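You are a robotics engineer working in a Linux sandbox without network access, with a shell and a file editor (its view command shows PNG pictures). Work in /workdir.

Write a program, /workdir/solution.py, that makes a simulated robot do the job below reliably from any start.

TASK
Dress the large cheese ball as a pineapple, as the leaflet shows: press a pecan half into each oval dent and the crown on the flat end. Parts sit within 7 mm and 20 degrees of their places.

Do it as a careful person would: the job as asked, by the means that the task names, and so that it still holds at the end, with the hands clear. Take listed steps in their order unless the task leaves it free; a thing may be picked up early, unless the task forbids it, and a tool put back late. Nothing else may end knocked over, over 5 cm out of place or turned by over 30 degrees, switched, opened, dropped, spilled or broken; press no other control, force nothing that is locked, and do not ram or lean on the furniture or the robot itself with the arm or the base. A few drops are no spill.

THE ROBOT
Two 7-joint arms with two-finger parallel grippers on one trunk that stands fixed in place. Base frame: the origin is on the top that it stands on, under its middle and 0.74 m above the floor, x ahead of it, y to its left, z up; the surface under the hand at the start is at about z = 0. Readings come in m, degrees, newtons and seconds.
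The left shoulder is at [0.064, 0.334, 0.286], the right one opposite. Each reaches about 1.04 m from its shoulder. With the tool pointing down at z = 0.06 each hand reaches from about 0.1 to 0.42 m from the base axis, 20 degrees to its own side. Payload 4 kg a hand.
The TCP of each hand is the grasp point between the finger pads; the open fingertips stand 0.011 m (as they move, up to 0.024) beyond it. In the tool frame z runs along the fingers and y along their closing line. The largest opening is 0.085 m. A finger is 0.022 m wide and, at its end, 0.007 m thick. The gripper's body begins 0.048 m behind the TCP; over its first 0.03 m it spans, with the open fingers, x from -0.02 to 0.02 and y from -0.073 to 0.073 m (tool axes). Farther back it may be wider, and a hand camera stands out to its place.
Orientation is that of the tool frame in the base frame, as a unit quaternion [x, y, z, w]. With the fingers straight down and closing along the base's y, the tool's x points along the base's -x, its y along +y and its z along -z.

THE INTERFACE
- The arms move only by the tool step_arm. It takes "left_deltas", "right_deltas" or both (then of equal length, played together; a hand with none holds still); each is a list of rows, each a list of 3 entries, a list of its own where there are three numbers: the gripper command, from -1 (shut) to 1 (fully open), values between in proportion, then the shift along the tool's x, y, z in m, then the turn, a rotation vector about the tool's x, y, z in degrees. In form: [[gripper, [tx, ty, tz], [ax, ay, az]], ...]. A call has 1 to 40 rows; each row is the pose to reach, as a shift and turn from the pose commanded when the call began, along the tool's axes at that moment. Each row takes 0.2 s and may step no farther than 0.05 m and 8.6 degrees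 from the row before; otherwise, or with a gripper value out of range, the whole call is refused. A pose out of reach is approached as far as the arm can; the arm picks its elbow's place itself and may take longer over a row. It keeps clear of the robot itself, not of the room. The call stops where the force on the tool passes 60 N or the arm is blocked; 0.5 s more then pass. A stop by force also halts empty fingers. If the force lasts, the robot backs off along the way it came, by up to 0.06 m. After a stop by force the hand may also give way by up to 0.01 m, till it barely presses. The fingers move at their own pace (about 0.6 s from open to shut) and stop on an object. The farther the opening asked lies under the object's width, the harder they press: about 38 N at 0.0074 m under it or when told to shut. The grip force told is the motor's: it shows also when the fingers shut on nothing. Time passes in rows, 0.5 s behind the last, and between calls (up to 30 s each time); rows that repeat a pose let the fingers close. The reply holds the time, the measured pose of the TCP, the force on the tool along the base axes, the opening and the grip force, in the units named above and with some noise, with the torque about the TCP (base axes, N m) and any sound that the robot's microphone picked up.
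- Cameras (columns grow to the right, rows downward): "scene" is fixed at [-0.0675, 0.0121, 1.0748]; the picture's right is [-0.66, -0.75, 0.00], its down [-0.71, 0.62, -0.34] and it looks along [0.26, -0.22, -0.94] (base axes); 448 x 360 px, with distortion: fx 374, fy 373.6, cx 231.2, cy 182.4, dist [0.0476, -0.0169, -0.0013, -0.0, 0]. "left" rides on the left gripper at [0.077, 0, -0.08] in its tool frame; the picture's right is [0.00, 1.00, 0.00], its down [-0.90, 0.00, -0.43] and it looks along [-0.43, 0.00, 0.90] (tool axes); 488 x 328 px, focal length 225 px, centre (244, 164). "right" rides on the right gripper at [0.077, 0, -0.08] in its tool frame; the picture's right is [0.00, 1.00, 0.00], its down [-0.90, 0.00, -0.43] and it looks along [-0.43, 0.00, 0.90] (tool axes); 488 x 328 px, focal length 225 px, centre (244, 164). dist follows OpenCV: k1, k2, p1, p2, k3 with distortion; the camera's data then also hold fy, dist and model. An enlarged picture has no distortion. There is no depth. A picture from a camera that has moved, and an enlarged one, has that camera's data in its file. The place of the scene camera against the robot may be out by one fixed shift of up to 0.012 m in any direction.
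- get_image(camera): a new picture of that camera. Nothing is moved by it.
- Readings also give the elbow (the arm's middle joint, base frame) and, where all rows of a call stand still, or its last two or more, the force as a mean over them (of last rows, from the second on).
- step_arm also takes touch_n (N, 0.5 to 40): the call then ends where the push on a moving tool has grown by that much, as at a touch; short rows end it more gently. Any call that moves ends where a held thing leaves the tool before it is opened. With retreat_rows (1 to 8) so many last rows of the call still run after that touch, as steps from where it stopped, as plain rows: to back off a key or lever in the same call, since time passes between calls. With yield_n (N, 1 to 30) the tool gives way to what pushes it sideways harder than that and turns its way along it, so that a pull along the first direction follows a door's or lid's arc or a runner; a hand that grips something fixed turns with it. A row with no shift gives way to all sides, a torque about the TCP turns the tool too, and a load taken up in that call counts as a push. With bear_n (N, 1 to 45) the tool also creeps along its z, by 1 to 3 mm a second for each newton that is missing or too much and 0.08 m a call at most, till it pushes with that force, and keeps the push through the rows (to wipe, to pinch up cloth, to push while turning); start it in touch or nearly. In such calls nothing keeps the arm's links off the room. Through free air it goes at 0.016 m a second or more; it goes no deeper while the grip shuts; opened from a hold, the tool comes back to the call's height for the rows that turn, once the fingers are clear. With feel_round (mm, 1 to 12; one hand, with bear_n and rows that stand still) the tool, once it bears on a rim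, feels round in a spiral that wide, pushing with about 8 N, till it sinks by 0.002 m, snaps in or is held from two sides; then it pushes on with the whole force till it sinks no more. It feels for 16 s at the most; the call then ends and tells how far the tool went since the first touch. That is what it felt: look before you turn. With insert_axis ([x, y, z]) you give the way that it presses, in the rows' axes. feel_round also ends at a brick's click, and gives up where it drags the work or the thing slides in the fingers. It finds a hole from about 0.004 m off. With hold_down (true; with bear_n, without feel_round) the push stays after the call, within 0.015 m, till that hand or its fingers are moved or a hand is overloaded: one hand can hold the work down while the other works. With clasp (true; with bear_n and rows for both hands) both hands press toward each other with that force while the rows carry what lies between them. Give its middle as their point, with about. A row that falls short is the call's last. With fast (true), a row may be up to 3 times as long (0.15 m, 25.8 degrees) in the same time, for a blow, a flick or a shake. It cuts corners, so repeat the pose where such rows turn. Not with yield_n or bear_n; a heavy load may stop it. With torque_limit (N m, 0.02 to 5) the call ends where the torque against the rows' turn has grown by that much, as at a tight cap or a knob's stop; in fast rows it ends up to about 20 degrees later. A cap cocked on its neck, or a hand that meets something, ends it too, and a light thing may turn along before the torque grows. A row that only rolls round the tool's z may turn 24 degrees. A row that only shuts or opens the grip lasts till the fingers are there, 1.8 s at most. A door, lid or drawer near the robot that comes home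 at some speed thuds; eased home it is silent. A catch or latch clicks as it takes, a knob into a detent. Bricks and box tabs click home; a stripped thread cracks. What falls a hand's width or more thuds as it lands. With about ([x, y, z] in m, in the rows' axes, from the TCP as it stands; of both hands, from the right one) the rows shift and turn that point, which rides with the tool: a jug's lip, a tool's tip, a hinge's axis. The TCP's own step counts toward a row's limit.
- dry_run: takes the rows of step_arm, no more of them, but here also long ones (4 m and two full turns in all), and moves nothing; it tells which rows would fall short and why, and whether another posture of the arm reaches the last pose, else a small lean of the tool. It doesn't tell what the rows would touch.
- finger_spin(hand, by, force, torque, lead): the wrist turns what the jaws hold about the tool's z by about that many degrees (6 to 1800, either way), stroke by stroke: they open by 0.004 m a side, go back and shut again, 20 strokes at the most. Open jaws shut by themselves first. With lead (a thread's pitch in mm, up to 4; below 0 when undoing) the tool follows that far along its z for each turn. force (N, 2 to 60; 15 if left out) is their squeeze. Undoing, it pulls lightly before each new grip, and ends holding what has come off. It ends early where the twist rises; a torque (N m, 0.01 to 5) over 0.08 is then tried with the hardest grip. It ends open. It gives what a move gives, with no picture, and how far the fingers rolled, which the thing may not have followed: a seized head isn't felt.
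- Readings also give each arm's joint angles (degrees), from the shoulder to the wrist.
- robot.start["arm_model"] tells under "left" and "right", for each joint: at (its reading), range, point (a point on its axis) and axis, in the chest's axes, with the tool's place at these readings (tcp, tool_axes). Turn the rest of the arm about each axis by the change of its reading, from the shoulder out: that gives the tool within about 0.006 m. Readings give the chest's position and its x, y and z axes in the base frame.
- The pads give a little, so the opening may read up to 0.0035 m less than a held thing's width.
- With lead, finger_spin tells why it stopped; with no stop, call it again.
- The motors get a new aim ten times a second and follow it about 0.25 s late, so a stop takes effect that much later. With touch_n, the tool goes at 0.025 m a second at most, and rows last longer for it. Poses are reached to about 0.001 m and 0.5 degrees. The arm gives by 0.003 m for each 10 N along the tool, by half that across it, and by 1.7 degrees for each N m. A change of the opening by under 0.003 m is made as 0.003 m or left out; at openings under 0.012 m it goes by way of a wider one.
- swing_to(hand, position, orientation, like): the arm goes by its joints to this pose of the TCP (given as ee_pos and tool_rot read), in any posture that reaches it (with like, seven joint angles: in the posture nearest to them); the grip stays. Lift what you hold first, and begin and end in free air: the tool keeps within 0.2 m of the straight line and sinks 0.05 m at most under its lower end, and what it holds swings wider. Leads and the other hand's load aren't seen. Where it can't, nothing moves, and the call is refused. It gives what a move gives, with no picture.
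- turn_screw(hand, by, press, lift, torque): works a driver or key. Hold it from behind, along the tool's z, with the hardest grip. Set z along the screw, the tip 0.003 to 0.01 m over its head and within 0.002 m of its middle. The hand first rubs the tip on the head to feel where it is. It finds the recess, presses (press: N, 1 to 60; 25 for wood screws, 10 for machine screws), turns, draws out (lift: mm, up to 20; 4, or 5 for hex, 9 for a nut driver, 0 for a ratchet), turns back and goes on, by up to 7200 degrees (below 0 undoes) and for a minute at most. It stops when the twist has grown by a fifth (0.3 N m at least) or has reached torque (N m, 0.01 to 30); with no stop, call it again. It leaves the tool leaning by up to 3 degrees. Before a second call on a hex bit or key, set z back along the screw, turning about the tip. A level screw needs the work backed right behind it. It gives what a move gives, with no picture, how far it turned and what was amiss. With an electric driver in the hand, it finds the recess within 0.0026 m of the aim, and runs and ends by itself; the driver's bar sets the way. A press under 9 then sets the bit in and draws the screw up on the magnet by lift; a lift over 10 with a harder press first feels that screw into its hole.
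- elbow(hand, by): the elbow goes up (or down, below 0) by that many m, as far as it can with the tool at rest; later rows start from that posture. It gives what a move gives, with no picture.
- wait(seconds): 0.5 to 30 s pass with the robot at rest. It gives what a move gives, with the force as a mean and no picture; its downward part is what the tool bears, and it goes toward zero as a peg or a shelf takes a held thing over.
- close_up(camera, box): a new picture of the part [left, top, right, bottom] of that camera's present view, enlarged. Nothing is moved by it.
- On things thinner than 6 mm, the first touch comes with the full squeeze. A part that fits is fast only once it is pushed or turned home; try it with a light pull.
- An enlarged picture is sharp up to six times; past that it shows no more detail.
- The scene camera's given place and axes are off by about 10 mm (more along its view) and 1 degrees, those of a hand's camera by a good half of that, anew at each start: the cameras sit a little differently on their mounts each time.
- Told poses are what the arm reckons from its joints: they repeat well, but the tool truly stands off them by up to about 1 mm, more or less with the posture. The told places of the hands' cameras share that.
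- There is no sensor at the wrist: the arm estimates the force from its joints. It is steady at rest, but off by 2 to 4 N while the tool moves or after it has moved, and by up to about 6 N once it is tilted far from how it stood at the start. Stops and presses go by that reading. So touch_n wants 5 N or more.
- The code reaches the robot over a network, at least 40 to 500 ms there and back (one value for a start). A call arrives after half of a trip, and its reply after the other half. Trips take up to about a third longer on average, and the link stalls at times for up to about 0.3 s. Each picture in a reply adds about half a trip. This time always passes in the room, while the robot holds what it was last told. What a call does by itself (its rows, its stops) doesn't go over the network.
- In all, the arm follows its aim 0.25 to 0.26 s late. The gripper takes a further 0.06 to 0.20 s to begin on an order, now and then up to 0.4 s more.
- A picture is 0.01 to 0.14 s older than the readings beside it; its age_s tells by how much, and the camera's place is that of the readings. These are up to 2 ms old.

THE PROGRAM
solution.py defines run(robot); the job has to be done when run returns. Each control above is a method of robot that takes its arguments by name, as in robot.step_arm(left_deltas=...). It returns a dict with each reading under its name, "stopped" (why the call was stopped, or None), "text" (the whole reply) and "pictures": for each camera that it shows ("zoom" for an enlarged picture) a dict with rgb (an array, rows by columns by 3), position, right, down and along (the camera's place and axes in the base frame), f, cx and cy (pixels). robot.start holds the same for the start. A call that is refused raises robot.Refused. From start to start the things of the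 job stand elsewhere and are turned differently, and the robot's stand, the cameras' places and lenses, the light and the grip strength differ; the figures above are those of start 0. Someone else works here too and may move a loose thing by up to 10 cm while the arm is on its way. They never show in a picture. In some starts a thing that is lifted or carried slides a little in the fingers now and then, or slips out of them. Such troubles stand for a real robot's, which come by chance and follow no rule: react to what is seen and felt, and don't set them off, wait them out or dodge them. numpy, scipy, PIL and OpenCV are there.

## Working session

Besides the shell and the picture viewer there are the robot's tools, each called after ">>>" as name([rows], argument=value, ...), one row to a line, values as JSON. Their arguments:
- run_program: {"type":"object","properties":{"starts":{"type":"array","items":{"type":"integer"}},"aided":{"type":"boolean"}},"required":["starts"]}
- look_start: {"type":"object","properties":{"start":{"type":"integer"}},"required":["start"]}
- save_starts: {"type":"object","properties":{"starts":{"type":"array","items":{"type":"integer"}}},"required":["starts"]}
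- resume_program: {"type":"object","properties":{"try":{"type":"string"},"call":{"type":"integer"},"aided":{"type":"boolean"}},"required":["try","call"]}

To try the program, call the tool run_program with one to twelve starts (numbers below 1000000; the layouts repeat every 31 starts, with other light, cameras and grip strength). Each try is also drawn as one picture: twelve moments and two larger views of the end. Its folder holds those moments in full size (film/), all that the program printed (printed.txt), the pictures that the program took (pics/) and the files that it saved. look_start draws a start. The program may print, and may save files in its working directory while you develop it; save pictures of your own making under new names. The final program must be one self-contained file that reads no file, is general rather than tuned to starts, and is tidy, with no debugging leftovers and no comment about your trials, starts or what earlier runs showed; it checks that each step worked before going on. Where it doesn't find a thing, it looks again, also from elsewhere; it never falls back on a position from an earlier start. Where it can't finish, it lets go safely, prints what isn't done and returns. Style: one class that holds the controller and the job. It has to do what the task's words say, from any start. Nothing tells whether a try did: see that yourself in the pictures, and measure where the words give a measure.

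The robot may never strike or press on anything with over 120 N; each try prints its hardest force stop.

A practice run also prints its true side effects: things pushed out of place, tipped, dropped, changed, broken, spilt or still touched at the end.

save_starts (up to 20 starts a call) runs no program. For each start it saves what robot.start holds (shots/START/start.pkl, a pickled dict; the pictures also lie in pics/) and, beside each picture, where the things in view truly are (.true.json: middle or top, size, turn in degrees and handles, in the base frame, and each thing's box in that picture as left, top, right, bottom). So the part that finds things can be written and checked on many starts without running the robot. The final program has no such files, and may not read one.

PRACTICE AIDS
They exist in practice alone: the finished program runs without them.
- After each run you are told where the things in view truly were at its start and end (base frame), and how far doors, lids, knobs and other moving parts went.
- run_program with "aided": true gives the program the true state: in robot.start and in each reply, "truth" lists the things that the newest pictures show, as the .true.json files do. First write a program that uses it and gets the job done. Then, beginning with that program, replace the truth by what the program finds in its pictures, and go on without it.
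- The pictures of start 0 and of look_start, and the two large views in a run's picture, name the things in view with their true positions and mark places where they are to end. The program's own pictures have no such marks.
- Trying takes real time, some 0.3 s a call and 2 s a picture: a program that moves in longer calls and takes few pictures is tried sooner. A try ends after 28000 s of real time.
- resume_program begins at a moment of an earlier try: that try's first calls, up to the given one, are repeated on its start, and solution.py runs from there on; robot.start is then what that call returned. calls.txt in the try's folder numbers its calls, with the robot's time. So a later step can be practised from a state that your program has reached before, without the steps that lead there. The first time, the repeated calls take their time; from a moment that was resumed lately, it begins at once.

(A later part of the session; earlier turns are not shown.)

```bash
cd /workdir; cat src/10_motion.py
```

```text
    # ------------------------------------------------------------------ geometry

    @staticmethod
    def turn(axes, degrees):
        return Rotation.from_euler(axes, degrees, degrees=True).as_matrix()

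    @staticmethod
    def unit(v):
        return v / np.linalg.norm(v, axis=-1, keepdims=True)

    @staticmethod
    def heading(v):
        return np.degrees(np.arctan2(v[1], v[0]))

    @staticmethod
    def angle(a, b):
        """Degrees between two unit vectors."""
        return np.degrees(np.arccos(np.clip(a @ b, -1, 1)))

    @staticmethod
    def twist(a, b):
        """Degrees between two orientations."""
        return np.degrees(np.arccos(np.clip(((a * b).sum() - 1) / 2, -1, 1)))

    @staticmethod
    def to_segment(points, a, b):
        a, along = np.asarray(a, float), np.subtract(b, a)
        share = np.clip((points - a) @ along / max(along @ along, 1e-12), 0, 1)
        return np.linalg.norm(points - a - share[..., None] * along, axis=-1)

    @staticmethod
    def tip_reach(opening):
        """How far the fingertips stand beyond the TCP at this opening."""
        return 0.0238 - 0.0571 * (1 - np.sqrt(1 - ((opening / 2 - 0.0046) / 0.0571) ** 2))

    @staticmethod
    def backed(pose, distance):
        """The pose drawn back along the fingers."""
        return pose[0] - distance * pose[1][:, 2], pose[1]

    @staticmethod
    def placed(frame, pose):
        """A pose given in this frame, in the frame's own surroundings."""
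        return frame[0] + frame[1] @ pose[0], frame[1] @ pose[1]

    @staticmethod
    def reach(solid, directions):
        """How far a solid reaches from its middle along each of these directions of its own frame."""
        radii, profile = solid
        wide = np.hypot(radii[0] * directions[..., 0], radii[1] * directions[..., 1])
        return (wide[..., None] * profile[:, 1] + directions[..., 2:] * profile[:, 0]).max(-1)

    @staticmethod
    def upright(axis):
        """An orientation with its z along this axis."""
        return Rotation.align_vectors([axis], [UP])[0].as_matrix()

    def leanings(self, degrees, count=8):
        """Orientations whose z leans this far from the vertical, to all sides."""
        return [self.turn("zyz", [-side, degrees, side]) for side in np.arange(count if degrees else 1) * 360 / count]

    def on_ball(self, place):
        """The pose of a dent or of the crown's seat, with z along its outward normal."""
        origin, axes = self.platter
        return origin + axes @ (np.array(place[:3]) / 1000), axes @ self.turn("yx", place[3:])

    # ------------------------------------------------------------------ kinematics

    def read_chain(self, hand):
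        model, chest = self.robot.start["arm_model"][hand], np.array(self.robot.start["chest position"])
        axis = self.unit(np.array(model["axis"]))
        skew = np.array([np.cross(np.eye(3), a) for a in axis])
        limits = np.radians(model["range"])
        limits[1, 0], limits[2] = -0.6, (-2.1, 2.1)  # the elbow stays up and in front, where swings keep to their plan
        return {"at": np.radians(model["at"]), "limits": limits, "axis": axis,
                "skew": skew, "skew2": skew @ skew, "point": np.array(model["point"]) + chest,
                "tcp": np.array(model["tcp"]) + chest,
                "tool": Rotation.from_matrix(np.array(model["tool_axes"]).T).as_matrix()}

    def forward(self, hand, q):
        """TCP, tool axes, joint points and joint axes for each row of joint angles."""
        chain, q = self.chain[hand], np.atleast_2d(q)
        change = (q - chain["at"])[..., None, None]
        turns = np.eye(3) + np.sin(change) * chain["skew"] + (1 - np.cos(change)) * chain["skew2"]
        rot, shift = np.broadcast_to(np.eye(3), (len(q), 3, 3)), np.zeros((len(q), 3))
        points, axes = np.empty((len(q), 7, 3)), np.empty((len(q), 7, 3))
        for i in range(7):
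            points[:, i] = rot @ chain["point"][i] + shift
            axes[:, i] = rot @ chain["axis"][i]
            rot = rot @ turns[:, i]
            shift = points[:, i] - rot @ chain["point"][i]
        return rot @ chain["tcp"] + shift, rot @ chain["tool"], points, axes

    def inverse(self, hand, pose, q, steps):
        """Damped least squares from each row of q; also tells which rows reach the pose."""
        q = np.array(q, ndmin=2)
        for _ in range(steps):
            tcp, tool, points, axes = self.forward(hand, q)
            twist = Rotation.from_matrix(pose[1] @ tool.transpose(0, 2, 1)).as_rotvec()
            error = np.c_[pose[0] - tcp, 0.3 * twist]
            if np.abs(error).max() < 1e-4:
                break
            jac = np.concatenate([np.cross(axes, tcp[:, None] - points), 0.3 * axes], 2)
            gram = jac.transpose(0, 2, 1) @ jac + 1e-4 * np.eye(6)
            step = (jac @ np.linalg.solve(gram, error[..., None]))[..., 0]
            q += step * np.minimum(1, 0.4 / (np.abs(step).max(1) + 1e-9))[:, None]
        return q, np.linalg.norm(error, axis=1) < 1e-3

    def seeds(self, hand, pose):
        """Rough postures for a pose: the elbow swung about the shoulder-wrist line, on each joint branch."""
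        chain = self.chain[hand]
        shoulder, wrist = chain["point"][1], pose[0] - 0.309 * pose[1][:, 2]
        span = np.linalg.norm(wrist - shoulder)
        if not 0.22 < span < 0.733:
            return np.empty((0, 7))
        line = (wrist - shoulder) / span
        along = (0.421 ** 2 - 0.314 ** 2 + span ** 2) / (2 * span)
        side = self.unit(np.cross(line, UP + [1e-3, 0, 0]))
        swivel = np.radians(np.arange(-88, 89, 11))[:, None]
        elbow = shoulder + along * line + np.sqrt(0.421 ** 2 - along ** 2) * (
            np.cos(swivel) * np.cross(side, line) + np.sin(swivel) * side)
        upper, fore = self.unit(elbow - shoulder), self.unit(wrist - elbow)
        upper, fore = np.tile(upper, (4, 1)), np.tile(fore, (4, 1))
        fingers = np.broadcast_to(pose[1][:, 2], upper.shape)
        branch = np.repeat([[1, 1], [1, -1], [-1, 1], [-1, -1]], len(swivel), 0)
        q = np.zeros((len(upper), 7))
        links = (np.broadcast_to(UP, upper.shape), upper, fore, fingers)
        for k, sign in enumerate((branch[:, :1], 1, branch[:, 1:])):
            axes = self.forward(hand, q)[3]
            q[:, 2 * k] = self.angle_about(axes[:, 2 * k + 1], sign * np.cross(links[k], links[k + 1]), axes[:, 2 * k])
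            axes = self.forward(hand, q)[3]
            q[:, 2 * k + 1] = self.angle_about(links[k], links[k + 1], axes[:, 2 * k + 1])
        _, tool, _, axes = self.forward(hand, q)
        q[:, 6] = self.angle_about(tool[:, :, 0], np.broadcast_to(pose[1][:, 0], upper.shape), axes[:, 6])
        return q

    @staticmethod
    def angle_about(a, b, axis):
        """Radians that turn a onto b about the axis, row by row."""
        flat = (a * b).sum(1) - (a * axis).sum(1) * (b * axis).sum(1)
        return np.arctan2((np.cross(a, b) * axis).sum(1), flat)

    def joint_room(self, hand, q):
        limits = self.chain[hand]["limits"]
        return np.degrees(np.minimum(q - limits[:, 0], limits[:, 1] - q)).min(-1)

    # ------------------------------------------------------------------ clearance

    def body(self, hand, q, opening):
        """The arm as spheres: 8 for the fingers and their load, then hand, wrist, forearm, elbow and upper arm."""
        tcp, tool, points, axes = self.forward(hand, q)
        half, tip = opening / 2, self.tip_reach(opening)
        fingers = [[0, s * y, z, r] for y, z, r in ((half + 0.002, tip - 0.011, 0.012),
                                                    (half + 0.008, tip - 0.036, 0.015),
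                                                    (half + 0.018, tip - 0.062, 0.022)) for s in (1, -1)]
        load = [[0, 0, tip - 0.005, 0.005]] * 2
        if self.held and self.held["hand"] == hand and self.held["solid"] is CROWN:
            load = [[0, 0, 0, 0.035], [*(-0.045 * self.held["grip"]["pose"][1][2]), 0.02]]
        local = np.r_[fingers, load, HAND_SPHERES]
        centres = [tcp[:, None] + local[:, :3] @ tool.transpose(0, 2, 1)]
        radii = list(local[:, 3])
        for joint, inner, width, count, radius in ((5, 3, 0.018, 5, 0.044), (3, 1, 0.030, 7, 0.050)):
            centres.append(points[:, joint, None] + np.array([[width], [-width]]) * axes[:, joint, None])
            share = np.arange(1, count + 1)[:, None] / (count + 1)
            centres.append(points[:, joint, None] + share * (points[:, inner] - points[:, joint])[:, None])
            radii += [radius] * (count + 2)
        return np.concatenate(centres, 1), np.array(radii)

    def to_leaflet(self, points):
        """A lower bound of the distance to the leaflet with its stand."""
        back, across, height = np.moveaxis((points - self.leaflet[0]) @ self.leaflet[1], -1, 0)
        face = height * np.sin(LEAFLET_LEAN) - back * np.cos(LEAFLET_LEAN)
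        slope = height * np.cos(LEAFLET_LEAN) + back * np.sin(LEAFLET_LEAN)
        beyond = np.where(face > 0, slope - LEAFLET_LENGTH, height - LEAFLET_LENGTH * np.cos(LEAFLET_LEAN))
        gaps = np.stack([face, beyond, np.abs(across) - LEAFLET_WIDTH / 2])
        return np.linalg.norm(np.maximum(gaps, 0), axis=0) + np.minimum(gaps.max(0), 0)

    def to_platter_rim(self, points):
        """Roughly the distance in plan to the platter's outline, negative inside."""
        local = ((points - self.platter[0]) @ self.platter[1])[..., :2]
        scale = (np.abs(local / PLATTER_RADII) ** 2.4).sum(-1) ** (1 / 2.4) + 1e-9
        return np.linalg.norm(local, axis=-1) * (1 - 1 / scale)

    def to_ball(self, points, swell=0.0):
        """Roughly the distance to the ball, made larger all round by swell."""
        radii = BALL_RADII + swell
        local = ((points - self.platter[0]) @ self.platter[1] - BALL_CENTRE) / radii
        scale = np.linalg.norm(local, axis=-1) + 1e-9
        return scale * (scale - 1) / (np.linalg.norm(local / radii, axis=-1) + 1e-9)

    def to_low_things(self, points):
        """Distance to the table with what may lie on it, to the platter, to the dressed ball and to the crown."""
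        cell = np.clip(((points - GRID[0, 0])[..., :2] / CELL).astype(int), 0, np.array(self.bare.shape) - 1)
        table = points[..., 2] - BOARD_HEIGHT * (self.bare[cell[..., 0], cell[..., 1]] < 0.03)
        platter = np.maximum(self.to_platter_rim(points), points[..., 2] - 0.016)
        return np.min([table, platter, self.to_ball(points, 0.007), self.to_crown(points)], 0)

    def to_crown(self, points):
        if self.crown is None:
            return np.ones(points.shape[:-1])
        return self.to_segment(points, self.crown[0], self.backed(self.crown, 0.04)[0]) - 0.031

    def to_fixtures(self, points):
        """Distance to the leaflet, the walls and the mast."""
        plan = ((points - self.leaflet[0]) @ self.leaflet[1])[..., :2]
        askew = 0.05 * np.abs(plan[..., 1]) * (plan[..., 0] > 0)
        found = [self.to_leaflet(points), np.minimum(plan - FREE_ROOM[0], FREE_ROOM[1] - plan).min(-1) - askew]
        found += [self.to_segment(points, a, b) - radius for a, b, radius in MAST]
        return np.min(found, 0)

    def to_column(self, hand, points):
        shoulder = self.chain[hand]["point"][1]
        foot = np.r_[self.chain[hand]["point"][0, :2], 0.0]
        return np.minimum(self.to_segment(points, foot, foot + 0.25 * UP) - 0.052,
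                          np.linalg.norm(points - shoulder, axis=-1) - 0.072)

    def clearance(self, hand, q, opening, working=False, beside=None):
        """The least gap around the arm. Working fingers may come close to the work.

        beside is the posture of the other arm; without it only that arm's column counts.
        """
        centres, radii = self.body(hand, q, opening)
        work = self.to_low_things(centres)
        if working:
            work[:, :8] = 1.0
        gap = np.minimum(np.minimum(work, self.to_fixtures(centres)), self.to_column(OTHER[hand], centres))
        gap[:, :-7] = np.minimum(gap[:, :-7], self.to_column(hand, centres[:, :-7]))
        folded = np.linalg.norm(centres[:, :21, None] - centres[:, None, -9:], axis=-1) - radii[-9:]
        gap[:, :21] = np.minimum(gap[:, :21], folded.min(-1))
        if beside is not None:
            others, sizes = self.body(OTHER[hand], beside, self.opening[OTHER[hand]])
            gap = np.minimum(gap, (np.linalg.norm(centres[:, :, None] - others, axis=-1) - sizes).min(-1) - 0.012)
        return (gap - radii).min(1)

    # ------------------------------------------------------------------ planning

    def joints(self, hand):
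        return np.radians(self.state[hand + "_joint angles"])

    @staticmethod
    def between(start, end, step=0.04, degrees=8.0):
        """Evenly spaced poses on the straight way from start to end."""
        twist = Rotation.from_matrix(start[1].T @ end[1]).as_rotvec()
        count = int(np.ceil(max(np.linalg.norm(end[0] - start[0]) / step,
                                np.degrees(np.linalg.norm(twist)) / degrees, 1e-6)))
        return [(start[0] + share * (end[0] - start[0]), start[1] @ Rotation.from_rotvec(share * twist).as_matrix())
                for share in np.arange(1, count + 1) / count]

    def follow(self, hand, q, poses, opening, beside=None):
        """Track straight moves through the poses from each posture; gives the least gap and joint room."""
        gap, room = np.ones(len(q)), np.full(len(q), 180.0)
        for start, end in zip(poses, poses[1:]):
            for pose in self.between(start, end, 0.035, 14.0):
                moved, reached = self.inverse(hand, pose, q, 5)
                smooth = reached & (np.abs(moved - q).max(1) < 0.6)
                q = moved
                gap = np.minimum(gap, self.clearance(hand, q, opening, True, beside))
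                room = np.minimum(room, np.where(smooth, self.joint_room(hand, q), -1))
        return gap, room

    def plan(self, hand, poses, opening=None, start=None):
        """The best posture at poses[0] from which straight moves lead through the rest.

        Gives a dict with the hand, the poses, the posture and its cost, or None.
        """
        opening = self.opening[hand] if opening is None else opening
        start = self.joints(hand) if start is None else start
        seeds = self.seeds(hand, poses[0])
        if not len(seeds):
            return None
        seeds = seeds[self.joint_room(hand, seeds) > 0]
        q, reached = self.inverse(hand, poses[0], np.r_[[start], seeds], 12)
        q = q[reached & (self.joint_room(hand, q) > 9)]
        if len(q):
            gap = self.clearance(hand, q, opening)
            q, gap = q[gap > 0.008], gap[gap > 0.008]
        if not len(q):
            return None
        later_gap, room = self.follow(hand, q, poses, opening)
        gap, room = np.minimum(gap, later_gap), np.minimum(room, self.joint_room(hand, q))
        change = np.abs(q - start) * [1, 1, 1, 1, 0.8, 0.8, 0.6]
        cost = (change.max(1) + 0.2 * change.sum(1) + 4 * (0.71 - self.forward(hand, q)[2][:, 3, 2])
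                + 100 * np.maximum(0, 0.02 - gap) + 0.15 * np.maximum(0, 16 - room) + 0.7 * (q[:, 1] < 0))
        cost[(gap < 0.004) | (room < 5)] = np.inf
        best = cost.argmin()
        if np.isinf(cost[best]):
            return None
        return {"hand": hand, "poses": poses, "q": q[best], "cost": cost[best], "gap": gap[best]}

    @staticmethod
    def cheapest(plans):
        return min((plan for plan in plans if plan), key=lambda plan: plan["cost"], default=None)

    def route(self, hand, goal):
        """Joint waypoints from the present posture to the goal (RRT-connect with shortcuts), or None."""
        start, beside, opening = self.joints(hand), self.joints(OTHER[hand]), self.opening[hand]
        ends = np.array([start, goal])
        end_gaps = self.clearance(hand, ends, opening, beside=beside)
        highest = max(-0.35, self.forward(hand, ends)[1][:, 2, 2].max() + 0.1)  # the fingers keep pointing down

        def free_part(a, b):
            q = np.linspace(a, b, int(np.abs(b - a).max() / 0.035) + 2)
            away = np.abs(q[:, None] - ends).max(-1)
            need = np.minimum(0.028, (end_gaps - 0.002 + 0.05 * away).min(1))
            blocked = np.flatnonzero((self.clearance(hand, q, opening, beside=beside) < need)
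                                     | (self.forward(hand, q)[1][:, 2, 2] > highest))
            return (b, True) if not len(blocked) else (q[max(blocked[0] - 2, 0)], False)

        if free_part(start, goal)[1]:
            return [goal]
        limits = self.chain[hand]["limits"] + [0.2, -0.2]
        trees = [[(start, None)], [(goal, None)]]
        for attempt in range(1500):
            spread = 0.25 + attempt / 300
            target = start + self.random.uniform() * (goal - start) + self.random.normal(0, spread, 7)
            target = np.clip(target, limits[:, 0], limits[:, 1])
            for tree in trees if attempt % 2 else trees[::-1]:
                nearest = min(tree, key=lambda node: np.abs(node[0] - target).sum())
                target, joined = free_part(nearest[0], target)
                tree.append((target, nearest))
            if joined:
                break
        else:
            return None
        halves = [[], []]
        for half, tree in zip(halves, trees):
            node = tree[-1]
            while node:
                half.append(node[0])
                node = node[1]
        path = halves[0][::-1] + halves[1][1:]
        path = [a + share * (b - a) for a, b in zip(path, path[1:]) for share in (0, 1 / 3, 2 / 3)] + [goal]
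        waypoints, here = [], 0
        while here < len(path) - 1:
            here = next(k for k in range(len(path) - 1, here, -1)
                        if k == here + 1 or free_part(path[here], path[k])[1])
            waypoints.append(path[here])
        return waypoints

    def hops(self, hand, a, b):
        """Split a joint move into hops in which the tool stays near a straight line."""
        tcp = self.forward(hand, np.linspace(a, b, 12))[0]
        sag = min(tcp[0, 2], tcp[-1, 2]) - tcp[:, 2].min()
        if np.abs(b - a).max() < 1.6 and sag < 0.025 and self.to_segment(tcp, tcp[0], tcp[-1]).max() < 0.1:
            return [b]
        return self.hops(hand, a, (a + b) / 2) + self.hops(hand, (a + b) / 2, b)

    # ------------------------------------------------------------------ moving

    def pose(self, hand):
        return (np.array(self.state[hand + "_ee_pos"]),
                Rotation.from_quat(self.state[hand + "_tool_rot"]).as_matrix())

    def swing(self, hand, pose, q):
        try:
            self.state = self.robot.swing_to(hand=hand, position=pose[0].tolist(), like=np.degrees(q).tolist(),
                                             orientation=Rotation.from_matrix(pose[1]).as_quat().tolist())
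        except self.robot.Refused as refusal:
            raise Setback(f"swing refused: {refusal}") from refusal
        self.aim[hand] = pose
        self.check_arrival(hand, 0.004)
        if np.abs(self.joints(hand) - q).max() > 0.6:
            raise Setback(f"the {hand} arm took another posture")

    def check_arrival(self, hand, within):
        position, axes = self.pose(hand)
        off = np.linalg.norm(position - self.aim[hand][0])
        if self.state["stopped"] or off > within or self.twist(axes, self.aim[hand][1]) > 3.5:
            self.aim[hand] = position, axes
            raise Setback(f"the {hand} hand did not arrive: {self.state['stopped'] or 'it fell short'}")

    def go(self, plan):
        """Bring the arm to the first pose of a plan, with the other arm out of its way."""
        hand, goal = plan["hand"], plan["q"]
        if self.active == OTHER[hand] or not self.has_room(plan, self.joints(OTHER[hand])):
            self.park(OTHER[hand], plan)
        self.active = hand
        waypoints = self.route(hand, goal)
        if waypoints is None:
            self.park(OTHER[hand], plan)
            waypoints = self.route(hand, goal)
        self.travel(hand, waypoints, plan["poses"][0])

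    def travel(self, hand, waypoints, pose):
        if waypoints is None:
            raise Setback(f"no free way for the {hand} arm")
        path = [self.joints(hand)] + waypoints
        hops = [q for a, b in zip(path, path[1:]) for q in self.hops(hand, a, b)]
        for q in hops[:-1]:
            tcp, tool = self.forward(hand, q)[:2]
            self.swing(hand, (tcp[0], tool[0]), q)
        self.swing(hand, pose, hops[-1])

    def has_room(self, plan, beside):
        hand, q = plan["hand"], plan["q"][None]
        gap = min(self.clearance(hand, q, self.opening[hand], True, beside)[0],
                  self.follow(hand, q, plan["poses"], self.opening[hand], beside)[0][0])
        return gap >= min(plan["gap"] - 0.004, 0.025)

    def park(self, hand, wanted=None):
        """Fold the arm up beside its column, where it leaves room for the other arm's plan."""
        side, shoulder = (1 if hand == "left" else -1), self.chain[hand]["point"][1]
        plans = []
        for bearing, penalty in ((75, 0), (105, 0.5), (45, 1), (135, 2), (10, 3), (-25, 4)):
            outward = self.turn("z", side * bearing)
            position = shoulder + outward @ [0.28, 0, 0.07]
            plan = self.cheapest(self.plan(hand, [(position, outward @ self.turn("z", roll) @ DOWN)])
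                                 for roll in (0, 90, -90, 180))
            if plan and plan["gap"] > 0.03 and (wanted is None or self.has_room(wanted, plan["q"])):
                plans.append(dict(plan, cost=plan["cost"] + 1.5 * penalty))
        for plan in sorted(plans, key=lambda plan: plan["cost"]):
            waypoints = self.route(hand, plan["q"])
            if waypoints:
                return self.travel(hand, waypoints, plan["poses"][0])
        raise Setback(f"nowhere to park the {hand} arm")

    def glide(self, hand, *poses, opening=None, step=0.03, rest=1, within=0.003, **options):
        """Move straight through the poses, then rest for some rows; without poses only the fingers move."""
        if opening is not None:
            self.opening[hand] = opening
        start = self.aim[hand]
        path = [p for a, b in zip((start,) + poses, poses) for p in self.between(a, b, step)]
        path += [poses[-1] if poses else start] * rest
        command = 2 * self.opening[hand] / FULL_OPENING - 1
        for first in range(0, len(path), 40):
            origin, axes = self.aim[hand]
            part = path[first:first + 40]
            rows = [[command, (axes.T @ (position - origin)).tolist(),
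                     Rotation.from_matrix(axes.T @ tool).as_rotvec(degrees=True).tolist()] for position, tool in part]
            try:
                self.state = self.robot.step_arm(**{hand + "_deltas": rows}, **options)
            except self.robot.Refused as refusal:
                raise Setback(f"move refused: {refusal}") from refusal
            self.aim[hand] = part[-1]
            self.check_arrival(hand, within)

    def set_opening(self, hand, opening):
        if abs(opening - self.opening[hand]) > 1e-4:
            self.glide(hand, opening=opening, rest=4, within=0.012)
        return self.state[hand + "_grip_width"]

    def feel_to(self, hand, pose):
        """Move slowly to the pose; tells whether the hand got there without meeting anything."""
        try:
            self.glide(hand, pose, touch_n=10)
        except Setback:
            return False
        return True

    def press(self, hand, pose, normal, heights, force):
        """Step down through these heights over the pose till the push has grown by force; tells whether it has."""
        pushes = []
        for height in heights:
            self.glide(hand, (pose[0] + height * normal, pose[1]), rest=3, within=0.012)
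            pushes.append(normal @ self.state[hand + "_contact_force"])
            if pushes[-1] - pushes[0] > force:
                return True
        return False

    def withdraw(self, hand, pose):
        """Back away from the work, also where that move is stopped once."""
        try:
            self.glide(hand, pose, within=0.012)
        except Setback:
            self.glide(hand, pose, within=0.012)
```

```bash
cd /workdir; cat src/20_views.py src/25_scene.py
```

```text
    # ------------------------------------------------------------------ pictures

    def as_view(self, camera, picture):
        """A picture with its camera's data, its tints against the table's wood, and what each pixel shows."""
        log = np.log(cv2.GaussianBlur(picture["rgb"].astype(np.float32), (0, 0), 0.8) + 4)
        red, blue, light = log[..., 0] - log[..., 1], log[..., 2] - log[..., 1], log[..., 1]
        if camera not in self.wood:
            wooden = (red - blue > 0.42) & (red > 0.12) & (light > 3.3)
            self.wood[camera] = np.median(red[wooden]), np.median(blue[wooden])
        red, blue = red - self.wood[camera][0], blue - self.wood[camera][1]
        rules = {GREEN: (red < -0.2) & (blue < -0.1) | (red < -0.1) & (blue < -0.27),
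                 BLUE: (red < -0.33) & (blue > 0.25), NUT: red > 0.13, ELSE: light < 3.2,
                 WHITE: (red < -0.11) & (blue > 0.19), CHEESE: (red < -0.085) & (red > -0.26),
                 WOOD: (red > -0.085) & (np.abs(blue) < 0.2)}
        kinds = np.select(list(rules.values()), list(rules), ELSE).astype(np.uint8)
        axes = Rotation.from_matrix(np.c_[picture["right"], picture["down"], picture["along"]]).as_matrix()
        return {"camera": camera, "position": np.array(picture["position"]), "axes": axes,
                "focal": np.array([picture["f"], picture.get("fy") or picture["f"]]),
                "centre": np.array([picture["cx"], picture["cy"]]) - 0.5, "lens": np.array(picture.get("dist", ())),
                "red": red, "blue": blue, "light": light, "kinds": kinds}

    def eye(self, view, error=None):
        """The pose of a view's camera, corrected for the error of its mount."""
        error = self.mount_error[view["camera"]] if error is None else error
        return view["position"] + view["axes"] @ error[:3], view["axes"] @ Rotation.from_rotvec(error[3:]).as_matrix()

    def project(self, view, points, error=None):
        position, axes = self.eye(view, error)
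        local = (points - position) @ axes
        flat = np.clip(local[..., :2] / np.maximum(local[..., 2:], 1e-4), -2, 2)
        if view["lens"].any():
            squared = np.minimum((flat ** 2).sum(-1, keepdims=True), 2.0)
            flat = flat * (1 + squared * (view["lens"][0] + squared * view["lens"][1]))
        return flat * view["focal"] + view["centre"]

    def rays(self, view, pixels):
        flat = ideal = (np.asarray(pixels, float) - view["centre"]) / view["focal"]
        for _ in range(4 if view["lens"].any() else 0):
            squared = (ideal ** 2).sum(-1, keepdims=True)
            ideal = flat / (1 + squared * (view["lens"][0] + squared * view["lens"][1]))
        return self.unit(np.concatenate([ideal, np.ones_like(ideal[..., :1])], -1) @ self.eye(view)[1].T)

    def on_level(self, view, pixels, height):
        """Where the rays through the pixels meet the level plane at this height."""
        position, rays = self.eye(view)[0], self.rays(view, pixels)
        return position + rays * (height - position[2]) / np.minimum(rays[..., 2:], -1e-3)

    def sample(self, view, image, points):
        """The image's values at the points' pixels; zero outside the picture."""
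        pixels = np.rint(self.project(view, points)).astype(int)
        u, v = pixels[..., 0], pixels[..., 1]
        inside = (u >= 0) & (v >= 0) & (u < image.shape[1]) & (v < image.shape[0])
        values = image[np.where(inside, v, 0), np.where(inside, u, 0)]
        values[~inside] = 0
        return values

    def photo(self, camera, point=None, radius=None):
        """A whole picture, or an enlarged one of what lies within radius of the point."""
        if point is None:
            return self.as_view(camera, self.robot.get_image(camera=camera)["pictures"][camera])
        first, (position, axes) = self.robot.start["pictures"][camera], self.pose(camera)
        frame = {"camera": camera, "position": position + axes @ CAMERA_AT, "axes": axes @ CAMERA_AXES,
                 "focal": first["f"], "centre": np.array([first["cx"], first["cy"]]), "lens": np.zeros(0)}
        size = np.array(first["rgb"].shape[1::-1], float)
        depth = max((point - frame["position"]) @ frame["axes"][:, 2], 0.05)
        half = size / size[1] * np.clip(first["f"] * radius / depth, size[1] / 12, size[1] / 2.2)
        middle = np.clip(self.project(frame, point), half, size - half)
        reply = self.robot.close_up(camera=camera, box=np.r_[middle - half, middle + half].tolist())
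        return self.as_view(camera, reply["pictures"]["zoom"])

    def sight_gap(self, eye, points):
        """How closely the lines of sight from the eye to the points pass fixtures, ball and crown."""
        line = points[..., None, :] + np.linspace(0.04, 1, 25)[:, None] * (eye - points)[..., None, :]
        crown = self.to_crown(line) + np.where(self.to_crown(points) < -0.01, 1, 0.008)[..., None]
        return np.min([self.to_fixtures(line), self.to_ball(line, -0.004), crown,
                       *(self.to_column(hand, line) for hand in HANDS)], 0).min(-1)

    def in_sight(self, view, points):
        """Which of the points a hand's present view shows from near enough, with nothing before them."""
        eye, other = self.eye(view)[0], OTHER[view["camera"]]
        centres, radii = self.body(other, self.joints(other), self.opening[other])
        passing = np.linalg.norm(np.cross(self.unit(points - eye)[:, None], centres[0] - eye), axis=-1)
        return ((self.sample(view, view["kinds"], points) > ELSE) & (np.linalg.norm(points - eye, axis=1) < 0.55)
                & (passing > radii).all(1) & (self.sight_gap(eye, points) > 0))

    def look_at(self, point, distance, hands, earlier=(), apart=35, turned=0, normal=UP, lean=40):
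        """Aim a hand's camera at the point, from up to lean degrees off the normal; gives the hand, or None.

        The line of sight lies apart degrees from those of the earlier tool axes, and the tool is turned from them.
        """
        base = self.upright(normal)
        aimed = DOWN @ self.turn("y", AIM_OFF_FINGERS)
        sight = self.turn("y", -AIM_OFF_FINGERS)[:, 2]
        options = []
        for tilt in np.linspace(0, lean, 3):
            for leaning in base @ np.array(self.leanings(tilt, 12)):
                eye = point + distance * leaning[:, 2]
                if self.sight_gap(eye, point) < 0.002:
                    continue
                for roll in range(0, 360, 30):
                    axes = leaning @ self.turn("z", roll) @ aimed
                    if all(self.angle(axes @ sight, other @ sight) >= apart
                           and self.twist(axes, other) >= turned for other in earlier):
                        for hand in hands:
                            effort = self.twist(axes, self.aim[hand][1]) + 60 * (hand != self.active)
                            options.append((effort + (0.5 if earlier else 2) * tilt, hand,
                                            (eye - axes @ CAMERA_AT, axes), 0.02 * tilt * (not earlier)))
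        plans = []
        for _, hand, pose, penalty in sorted(options, key=lambda option: option[0]):
            plan = self.plan(hand, [pose])
            if plan and plan["gap"] > 0.015:
                plans.append(dict(plan, cost=plan["cost"] + penalty + 1.5 * (hand != self.active)))
            if len(plans) == 12:
                break
        for plan in sorted(plans, key=lambda plan: plan["cost"])[:3]:
            try:
                self.go(plan)
                return plan["hand"]
            except Setback as setback:
                print(setback)
        return None

    # ------------------------------------------------------------------ the leaflet and the platter

    @staticmethod
    def oval(radii, count, power=2.0):
        """Points round an oval in the xy plane."""
        turn = np.linspace(0, 2 * np.pi, count, endpoint=False)
        circle = np.c_[np.cos(turn), np.sin(turn)]
        return np.c_[np.sign(circle) * np.abs(circle) ** (2 / power) * radii, np.zeros(count)]

    def leaflet_pattern(self):
        """Points in the leaflet's frame, each with what it should show."""
        sheet = np.array([[0, 1, 0], [np.sin(LEAFLET_LEAN), 0, np.cos(LEAFLET_LEAN)], [0, 0, 0]])
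        pattern = []
        for across, up, *radii, slant in LEAFLET_DRAWINGS:
            for share, shift, count, kind in ((0.3, 0.17, 4, CHEESE), (0.88, 0, 10, BLUE), (1.18, 0, 10, WHITE)):
                ring = self.oval(share * np.array(radii), count) + [shift * radii[0], 0, 0]
                pattern += [(point, kind) for point in (ring @ self.turn("z", slant).T + [across, up, 0]) @ sheet]
        for across in np.linspace(-1, 1, 9) * (LEAFLET_WIDTH / 2 - 0.005):
            pattern += [(np.array([across, up, 0]) @ sheet, WHITE) for up in (0.005, 0.115)]
            pattern += [(np.array([-0.008, across, 0]), WOOD)]
        pattern += [(np.array([0, side * (LEAFLET_WIDTH / 2 + 0.008), 0]), WOOD) for side in (1, -1)]
        return pattern

    def platter_pattern(self):
        """Points in the platter's frame, each with what it should show."""
        pattern = [(point + 0.012 * UP, BLUE) for point in self.oval(PLATTER_RADII - 0.006, 28, 2.4)]
        pattern += [(point + 0.012 * UP, WOOD) for point in self.oval(PLATTER_RADII + 0.008, 28, 2.4)]
        pattern += [(np.array([x, y, 0.008]), BLUE) for x in (0.11, 0.14) for y in (-0.04, 0, 0.04)]
        for index, dent in enumerate(DENTS):
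            middle = np.array(dent[:3]) / 1000
            pattern += [(middle + 0.006 * UP, NUT) if index in self.filled else (middle, CHEESE)] * 2
        return pattern

    def search(self, score, around, spread, count):
        """The row of numbers within spread of around that scores best, by a narrowing random search."""
        rows = around + spread * self.random.uniform(-1, 1, (count, len(spread)))
        jitter = np.multiply(spread, 2 / count ** (1 / len(spread)))
        for keep in np.geomspace(count / 120 + 20, 15, 9).astype(int):
            scores = np.concatenate([score(part) for part in np.array_split(rows, len(rows) // 3000 + 1)])
            best, jitter = rows[np.argsort(-scores)[:keep]], 0.68 * jitter
            rows = np.r_[best, np.repeat(best, 12, 0) + jitter * self.random.normal(size=(12 * keep, len(spread)))]
        return best[0]

    @staticmethod
    def set_out(points, places):
        """The points, once for each place: a row of x, y, z and degrees about the vertical."""
        turns = Rotation.from_rotvec(np.radians(places[:, 3:]) * UP).as_matrix()
        return points @ turns.transpose(0, 2, 1) + places[:, None, :3]

    def match(self, views, pattern, around, spread, count):
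        """The pose on the table, within spread of (x, y, degrees), at which the pattern fits the views best.

        Also gives the share of the pattern's points in view that fit. White tells little: so are wall and robot.
        """
        points, wanted = np.array([p for p, _ in pattern]), np.array([kind for _, kind in pattern])
        worth = np.where(np.eye(8), [0, 0, 0.7, 0.3, 1.5, 1.5, 1.5, 1], [0, 0, -0.7, -0.15, -0.5, -0.5, -0.3, -0.3])

        def seen(places):
            world = self.set_out(points, np.insert(places, 2, 0, 1))
            return np.array([self.sample(view, view["kinds"], world) for view in views])

        best = self.search(lambda places: worth[wanted, seen(places)].sum((0, 2)), around, spread, count)
        kinds = seen(best[None])
        share = (kinds == wanted).sum() / max((kinds > ELSE).sum(), len(points) / 2)
        return (best * [1, 1, 0], self.turn("z", best[2])), share

    def place_of(self, pose):
        return np.array([pose[0][0], pose[0][1], self.heading(pose[1][:, 0])])

    def find_leaflet(self, views):
        """The leaflet and the wall behind it are all that can be in the arms' way high up."""
        for _ in range(4):
            self.leaflet, share = self.match(views, self.leaflet_pattern(), [0.45, 0, 0], [0.45, 0.65, 110], 100000)
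            if share > 0.6:
                return
            views = [self.photo(camera) for camera in self.mount_error]
        print("The leaflet is not seen clearly.")

    def find_platter(self, views):
        self.platter, _ = self.match(views, self.platter_pattern(), [0.35, 0, 0], [0.35, 0.55, 180], 80000)

    def match_platter(self, view, reach):
        """Move the platter to where this view shows it, up to reach away; tells whether it was seen."""
        pose, share = self.match([view], self.platter_pattern(), self.place_of(self.platter),
                                 [reach, reach, min(180, 700 * reach)], int(2e5 * reach))
        if share > 0.7:
            self.platter = pose
        return share > 0.7

    def trace_rims(self, view):
        """Find the thin dark rims of the empty dents in an enlarged view.

        Gives points on the rims in the platter's frame, their pixels and the rims' normals in the picture.
        """
        eye, rims = self.eye(view)[0], []
        for index, dent in enumerate(DENTS):
            middle, axes = self.on_ball(dent)
            if index not in self.filled and self.unit(eye - middle) @ axes[:, 2] > 0.5:
                rims.append(self.oval(DENT_RADII, 24) @ self.turn("yx", dent[3:]).T + np.array(dent[:3]) / 1000)
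        if not rims:
            return np.empty((0, 3)), np.empty((0, 2)), np.empty((0, 2))
        rims = np.array(rims)
        per_mm = view["focal"][0] / np.linalg.norm(eye - self.on_ball(DENTS[0])[0]) / 1000
        shade = view["light"] + view["blue"]
        dark = cv2.GaussianBlur(shade, (0, 0), 1.5 * per_mm) - cv2.GaussianBlur(shade, (0, 0), 0.3 * per_mm)
        size = 2 * int(1.5 * per_mm) + 1
        dark[cv2.erode((view["kinds"] == CHEESE).astype(np.uint8), np.ones((size, size))) == 0] = 0
        wide = cv2.GaussianBlur(np.clip(dark, 0, 0.06), (0, 0), 0.8 * per_mm)
        known = self.mount_error[view["camera"]].any()
        place = self.search(lambda places: self.sample(view, wide, self.set_out(rims[:, ::2].reshape(-1, 3), places)).sum(1),
                            np.insert(self.place_of(self.platter), 2, 0),
                            [0.005, 0.005, 0.001, 2] if known else [0.009, 0.009, 0.012, 5], 4000)
        pixels = self.project(view, self.set_out(rims.reshape(-1, 3), place[None])[0]).reshape(len(rims), -1, 2)
        normals = self.unit(np.roll(pixels, -1, 1) - np.roll(pixels, 1, 1))[..., ::-1] * [1, -1]
        steps = np.linspace(-1.6, 1.6, 41) * per_mm
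        across = pixels[..., None, :] + normals[..., None, :] * steps[:, None]
        depth = map_coordinates(dark, [across[..., 1], across[..., 0]], order=1)
        found = (depth.max(-1) > 0.015) & (np.abs(depth.argmax(-1) - 20) < 19)
        found &= (found.mean(1) > 0.45)[:, None]
        return rims[found], (pixels + normals * steps[depth.argmax(-1)][..., None])[found], normals[found]

    def fit_rims(self, traced, hands=()):
        """Fit the platter's pose, and the mounts of these hands' cameras, to pairs of a view and its traced rims.

        Gives the median misfit in pixels.
        """
        first = np.r_[self.place_of(self.platter), np.ravel([self.mount_error[hand] for hand in hands])]
        leeway = np.r_[0.01, 0.01, 1.0, np.tile([0.01] * 3 + [0.012] * 3, len(hands))]

        def misfit(x):
            errors = dict(zip(hands, x[3:].reshape(-1, 6)))
            place = np.insert(x[:3], 2, 0)[None]
            return np.concatenate([((self.project(view, self.set_out(points, place)[0], errors.get(view["camera"]))
                                     - pixels) * normals).sum(1) for view, (points, pixels, normals) in traced])

        x = least_squares(lambda x: np.r_[misfit(x), (x - first) / leeway], first, loss="soft_l1", x_scale=leeway).x
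        self.platter = np.r_[x[:2], 0], self.turn("z", x[2])
        self.mount_error.update(zip(hands, x[3:].reshape(-1, 6)))
        return np.median(np.abs(misfit(x)))

    def study_ball(self, hand, count):
        """Enlarged views of the ball from well different sides, each with its traced rims; and the whole views."""
        traced, whole, earlier = [], [], []
        for _ in range(count + 3):
            if len(traced) == count or not self.look_at(self.on_ball(BALL_TOP)[0], 0.2, [hand], earlier, 35, 70):
                break
            earlier.append(self.aim[hand][1])
            whole.append(self.photo(hand))
            if self.match_platter(whole[-1], 0.02 if traced else 0.12):
                self.take_note(whole[-1])
                view = self.photo(hand, self.on_ball(BALL_TOP)[0], 0.075)
                rims = self.trace_rims(view)
                if len(rims[0]) >= 12:
                    traced.append((view, rims))
        return traced, whole

    def calibrate(self):
        """The dents show at once where the platter stands and how each hand's camera sits on its mount."""
        traced, whole = (right + left for right, left in zip(self.study_ball("right", 4), self.study_ball("left", 4)))
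        hands = [hand for hand in HANDS if sum(view["camera"] == hand for view, _ in traced) >= 2]
        if not hands:
            raise Setback("the ball's dents are not seen")
        traced = [pair for pair in traced if pair[0]["camera"] in hands]
        self.fit_rims(traced, hands)
        self.fit_rims([(view, self.trace_rims(view)) for view, _ in traced], hands)
        self.hands = hands
        leaflet, share = self.match(whole, self.leaflet_pattern(), self.place_of(self.leaflet), [0.03, 0.03, 4], 4000)
        if share > 0.7:
            self.leaflet = leaflet

    def check_platter(self, hand):
        """Make sure that the platter stands where it stood, or else find it anew."""
        before = self.platter
        if self.match_platter(self.photo(hand), 0.015):
            ends = [np.array([self.placed(pose, (np.array([x, 0, 0]), DOWN))[0] for x in (-0.11, 0.06)])
                    for pose in (before, self.platter)]
            if np.linalg.norm(ends[0] - ends[1], axis=1).max() < 0.006:
                self.platter = before
                return
        traced = self.study_ball(hand, 3)[0]
        if traced:
            self.fit_rims(traced)
        raise Setback("the platter was not where it had been")
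```

```bash
cd /workdir; cat src/28_table.py src/30_pecans.py
```

```text
    # ------------------------------------------------------------------ keeping track of the table

    def on_table(self, points, margin=0.0):
        plan = ((points - self.leaflet[0]) @ self.leaflet[1])[..., :2]
        return ((plan > TABLE[0] + margin) & (plan < TABLE[1] - margin)).all(-1)

    def spot(self, view, kind, height, least, most):
        """Where the patches of this kind and size (in square mm) lie, about this high over the table or the ball."""
        eye, axes = self.eye(view)
        _, _, stats, middles = cv2.connectedComponentsWithStats((view["kinds"] == kind).astype(np.uint8))
        found = []
        for pixels, middle in zip(stats[1:, cv2.CC_STAT_AREA], middles[1:]):
            if pixels < 12:
                continue
            line = np.linspace(eye, self.on_level(view, middle, height), 200)
            point = line[np.argmax(np.r_[self.to_ball(line[:-1], 0.004) < 0, True])]
            depth = (point - eye) @ axes[:, 2]
            area = 1e6 * pixels * depth ** 3 / np.linalg.norm(point - eye) / view["focal"].prod()
            if (least < area < most and self.on_table(point, -0.08)
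                    and self.to_leaflet(line).min() > 0 and self.to_leaflet(point) > height / 3):
                found.append(point)
        return found

    def note_crown(self, view):
        for point in self.spot(view, GREEN, 0.045, 900, 6000):
            if self.crown is None or self.to_crown(point) > 0:
                self.crown = np.r_[point[:2], 0.06], np.eye(3)

    def take_note(self, view):
        """Bring the map, the loose pecans and the crown up to date from a whole view by an empty hand."""
        if self.held:
            return
        if not self.crowned:
            self.note_crown(view)
        eye = self.eye(view)[0]
        seen = self.on_table(GRID, -0.08) & (self.sample(view, view["kinds"], GRID) > ELSE)
        seen[seen] = self.in_sight(view, GRID[seen])
        self.ground[seen] = self.sample(view, view["kinds"], GRID[seen])
        self.bare = CELL * distance_transform_edt(self.ground == WOOD)
        seated = [self.backed(self.on_ball(DENTS[index]), -0.005)[0] for index in self.filled]
        found = [point for point in self.spot(view, NUT, 0.008, 130, 1500)
                 if np.linalg.norm(point - eye) < 0.6 and (point[2] > 0.034 or self.to_ball(point) > 0.007)
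                 and all(np.linalg.norm(np.cross(self.unit(point - eye), pecan - eye)) > 0.012 for pecan in seated)]
        self.pecans = found + [old for old in self.pecans if not self.in_sight(view, old[None])[0]
                               and all(np.linalg.norm(old - new) > 0.025 for new in found)]

    def look_further(self, distance=0.36):
        """Look at the largest part of the table that is not yet seen; tells whether there was one."""
        unseen = (self.ground == UNSEEN) & self.on_table(GRID, -0.02) & (self.to_ball(GRID + 0.012 * UP) > 0.01)
        unseen &= np.min([self.to_fixtures(GRID), *(self.to_column(hand, GRID) for hand in HANDS)], 0) > 0.01
        if not unseen.any():
            return False
        likely = unseen * np.exp(-np.linalg.norm(GRID - self.platter[0], axis=-1) / 0.2)
        point = GRID[np.unravel_index((gaussian_filter(likely, 6) * unseen).argmax(), unseen.shape)]
        hand = self.look_at(point, distance, self.hands)
        if hand:
            self.take_note(self.photo(hand))
        self.ground[(self.ground == UNSEEN) & (np.linalg.norm(GRID - point, axis=-1) < 0.07)] = ELSE
        return True

    def forget_table(self):
        self.ground[:] = UNSEEN

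    def tries_at(self, point):
        return sum(np.linalg.norm(point - place) < 0.018 for place in self.tried)

    def bare_spots(self, room):
        """Places well inside the table with this much bare wood all round, the nearest to the platter first."""
        spots = GRID[::4, ::4][self.bare[::4, ::4] >= room]
        spots = spots[self.on_table(spots, 0.14) & (self.to_fixtures(spots) > room + 0.02)]
        return sorted(spots, key=lambda spot: np.linalg.norm(spot - self.platter[0]) + 0.2 * self.tries_at(spot))

    # ------------------------------------------------------------------ measuring pecans and the crown

    def scale(self, view, point):
        """Pixels for each mm at this point."""
        return view["focal"][0] / max((point - self.eye(view)[0]) @ view["axes"][:, 2], 0.05) / 1000

    @staticmethod
    def smoothed(mask, gaps, spikes):
        """The mask with gaps and spikes of up to these radii (in pixels) taken off."""
        for operation, radius in ((cv2.MORPH_CLOSE, gaps), (cv2.MORPH_OPEN, spikes)):
            disc = cv2.getStructuringElement(cv2.MORPH_ELLIPSE, (2 * int(radius) + 1,) * 2)
            mask = cv2.morphologyEx(mask.astype(np.uint8), operation, disc)
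        return mask

    @staticmethod
    def outlines(mask):
        return [outline[:, 0] for outline in cv2.findContours(mask, cv2.RETR_EXTERNAL, cv2.CHAIN_APPROX_NONE)[0]]

    def nut_mask(self, view, per_mm):
        """The nut-coloured patches, those of touching pecans cut apart at their waist."""
        mask = self.smoothed(view["kinds"] == NUT, 0.8 * per_mm, 0.8 * per_mm)
        for outline in self.outlines(mask):
            hull = cv2.convexHull(outline)
            if cv2.contourArea(hull) > 600 * per_mm ** 2:
                depth = np.array([cv2.pointPolygonTest(hull, point, True) for point in outline.astype(float)])
                first = depth.argmax()
                steps = np.abs(np.arange(len(outline)) - first)
                far = np.minimum(steps, len(outline) - steps) > 40 * per_mm
                if far.any() and depth[first] > 2 * per_mm:
                    second = np.where(far, np.linalg.norm(outline - outline[first], axis=1), np.inf).argmin()
                    cv2.line(mask, outline[first].tolist(), outline[second].tolist(), 0, 2)
        return mask

    def sight(self, view, solid, near, within):
        """What an enlarged view tells of the pecan or the crown nearest to a point, or None.

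        Gives the eye, the ray to its middle, the planes through the eye that touch its outline, and how grooved it is.
        """
        per_mm, size = self.scale(view, near), np.array(view["kinds"].shape[::-1])
        if solid is PECAN:
            mask, least, most = self.nut_mask(view, per_mm), 130, 750
        else:
            mask, least, most = self.smoothed(view["kinds"] == GREEN, per_mm, 5 * per_mm), 900, 4500
        outlines = [outline for outline in self.outlines(mask) if least < cv2.contourArea(outline) / per_mm ** 2 < most
                    and outline.min() > 0 and (outline < size - 1).all()]
        offsets = [np.linalg.norm(outline.mean(0) - self.project(view, near)) / per_mm / 1000 for outline in outlines]
        if not outlines or min(offsets) > within:
            return None
        hull = cv2.convexHull(outlines[np.argmin(offsets)])[:, 0]
        outward = self.oval(1, 36)[:, :2]
        along = outward[:, ::-1] * [-1, 1]
        touch = outward * ((hull @ outward.T).max(0) + 0.3)[:, None] + along * (along @ hull.mean(0))[:, None]
        planes = self.unit(np.cross(self.rays(view, touch + 20 * along), self.rays(view, touch - 20 * along)))
        inner = cv2.fillConvexPoly(np.zeros(size[::-1], np.uint8), hull, 1)
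        inner = cv2.erode(inner, np.ones((int(5 * per_mm),) * 2))
        light = view["light"]
        ridges = cv2.GaussianBlur(light, (0, 0), 0.5 * per_mm) - cv2.GaussianBlur(light, (0, 0), 1.2 * per_mm)
        moments = cv2.moments(hull)
        return {"eye": self.eye(view)[0], "planes": planes, "grooves": ridges[inner > 0].std(),
                "ray": self.rays(view, np.array([moments["m10"], moments["m01"]]) / moments["m00"])}

    def fit_solid(self, solid, sightings, first, floor=None, flat=False):
        """The pose near the first at which the solid touches the planes of all sightings, and the misfit in mm.

        With a floor (a pose) the solid rests on its xy plane, and with flat it does so without leaning.
        """
        planes = np.array([sighting["planes"] for sighting in sightings])
        eyes = np.array([[sighting["eye"]] for sighting in sightings])

        def moved(x):
            return first[0] + x[:3] / 1000, first[1] @ Rotation.from_rotvec(x[3:] / 10).as_matrix()

        def misfit(x):
            position, axes = moved(x)
            gaps = ((position - eyes) * planes).sum(-1) + self.reach(solid, planes @ axes)
            gaps = (gaps - 0.8 * gaps.mean(1, keepdims=True)).ravel()  # an outline may be a little wide or narrow
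            if floor is not None:
                normal = floor[1][:, 2]
                sunk = (position - floor[0]) @ normal - self.reach(solid, -normal @ axes)
                gaps = np.r_[gaps, [sunk] * 20, np.repeat(0.03 * flat * (normal @ axes)[:2], 20)]
            return np.r_[1000 * gaps, 0.02 * x]

        result = least_squares(misfit, np.zeros(6), loss="soft_l1", f_scale=0.5 if solid is PECAN else 2, max_nfev=30)
        return moved(result.x), np.sqrt(np.mean(result.fun[:planes[..., 0].size] ** 2))

    def crossing(self, sightings):
        """The point nearest to all rays."""
        across = [np.eye(3) - np.outer(sighting["ray"], sighting["ray"]) for sighting in sightings]
        return np.linalg.solve(sum(across), sum(part @ sighting["eye"] for part, sighting in zip(across, sightings)))

    def floor_under(self, point):
        """The pose of the table, board, platter or ball that a thing whose lowest point is here lies on."""
        if self.to_ball(point) < 0.006 and point[2] > 0.025:
            dents = [self.on_ball(dent) for dent in DENTS]
            dent = min(dents, key=lambda dent: np.linalg.norm(dent[0] - point))
            return dent if np.linalg.norm(dent[0] - point) < 0.012 else None
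        levels = [level for level in (0, BOARD_HEIGHT) if abs(point[2] - level) <= BOARD_HEIGHT / 2]
        return (levels[0] * UP, np.eye(3)) if levels else None

    def fit_thing(self, solid, sightings, first=None):
        """The pose of a pecan or the crown from two or more sightings, whether it rests flat, and the misfit."""
        if first:
            firsts = [first]
        elif solid is PECAN:
            firsts = [(self.crossing(sightings), leaning @ self.turn("z", yaw) @ side) for side in (np.eye(3), FLIP)
                      for yaw in (0, 60, 120) for leaning in self.leanings(0) + self.leanings(45, 4)]
        else:
            firsts = [(self.crossing(sightings) + 0.015 * leaning[:, 2], leaning)
                      for leaning in self.leanings(0) + self.leanings(78)]

        def doubt(fit):
            facing = np.array([-sighting["ray"] @ fit[0][1][:, 2] for sighting in sightings])
            grooved = np.array([sighting["grooves"] > 0.045 for sighting in sightings])
            return fit[1] + 0.3 * (solid is PECAN) * np.where(grooved, facing < 0, facing > 0.5).sum()

        pose, misfit = min((self.fit_solid(solid, sightings, first) for first in firsts), key=doubt)
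        floor = self.floor_under(pose[0] - self.reach(solid, -UP @ pose[1]) * UP)
        flat = floor is not None and abs(pose[1][:, 2] @ floor[1][:, 2]) > np.cos(np.radians(12))
        if floor is not None and (flat or solid is PECAN):
            pose, misfit = self.fit_solid(solid, sightings, pose, floor, flat)
        return {"solid": solid, "pose": pose, "flat": flat, "misfit": misfit, "sightings": sightings}

    def inspect(self, solid, near):
        """Look at the pecan or the crown near this point from several sides; gives its fit with the views."""
        distance, radius, lean, good = (0.19, 0.036, 40, 0.5) if solid is PECAN else (0.24, 0.075, 56, 2.5)
        sightings, views, earlier, thing = [], [], [], None
        for _ in range(5):
            hand = self.look_at(near, distance, self.hands, earlier, lean=lean)
            if not hand:
                break
            earlier.append(self.aim[hand][1])
            if not sightings:
                views.append(self.photo(hand))
                self.take_note(views[-1])
                places = self.pecans if solid is PECAN else [self.crown[0]]
                nearest = min(places, key=lambda place: np.linalg.norm(place - near), default=UP)
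                if np.linalg.norm(nearest - near) > 0.04:
                    raise Setback("it is not where it was seen")
                near = nearest
            views.append(self.photo(hand, near, radius))
            sighting = self.sight(views[-1], solid, near, (0.4 if sightings else 0.6) * radius)
            if not sighting:
                continue
            sightings.append(sighting)
            near = sighting["eye"] + sighting["ray"] * (near[2] - sighting["eye"][2]) / sighting["ray"][2]
            if len(sightings) > 1:
                thing = self.fit_thing(solid, sightings)
                near = thing["pose"][0]
                if thing["misfit"] < good and thing["flat"] or len(sightings) == 3:
                    break
        if thing is None or thing["misfit"] > 2 * good:
            raise Setback("its shape is not seen clearly")
        return dict(thing, views=views)
```

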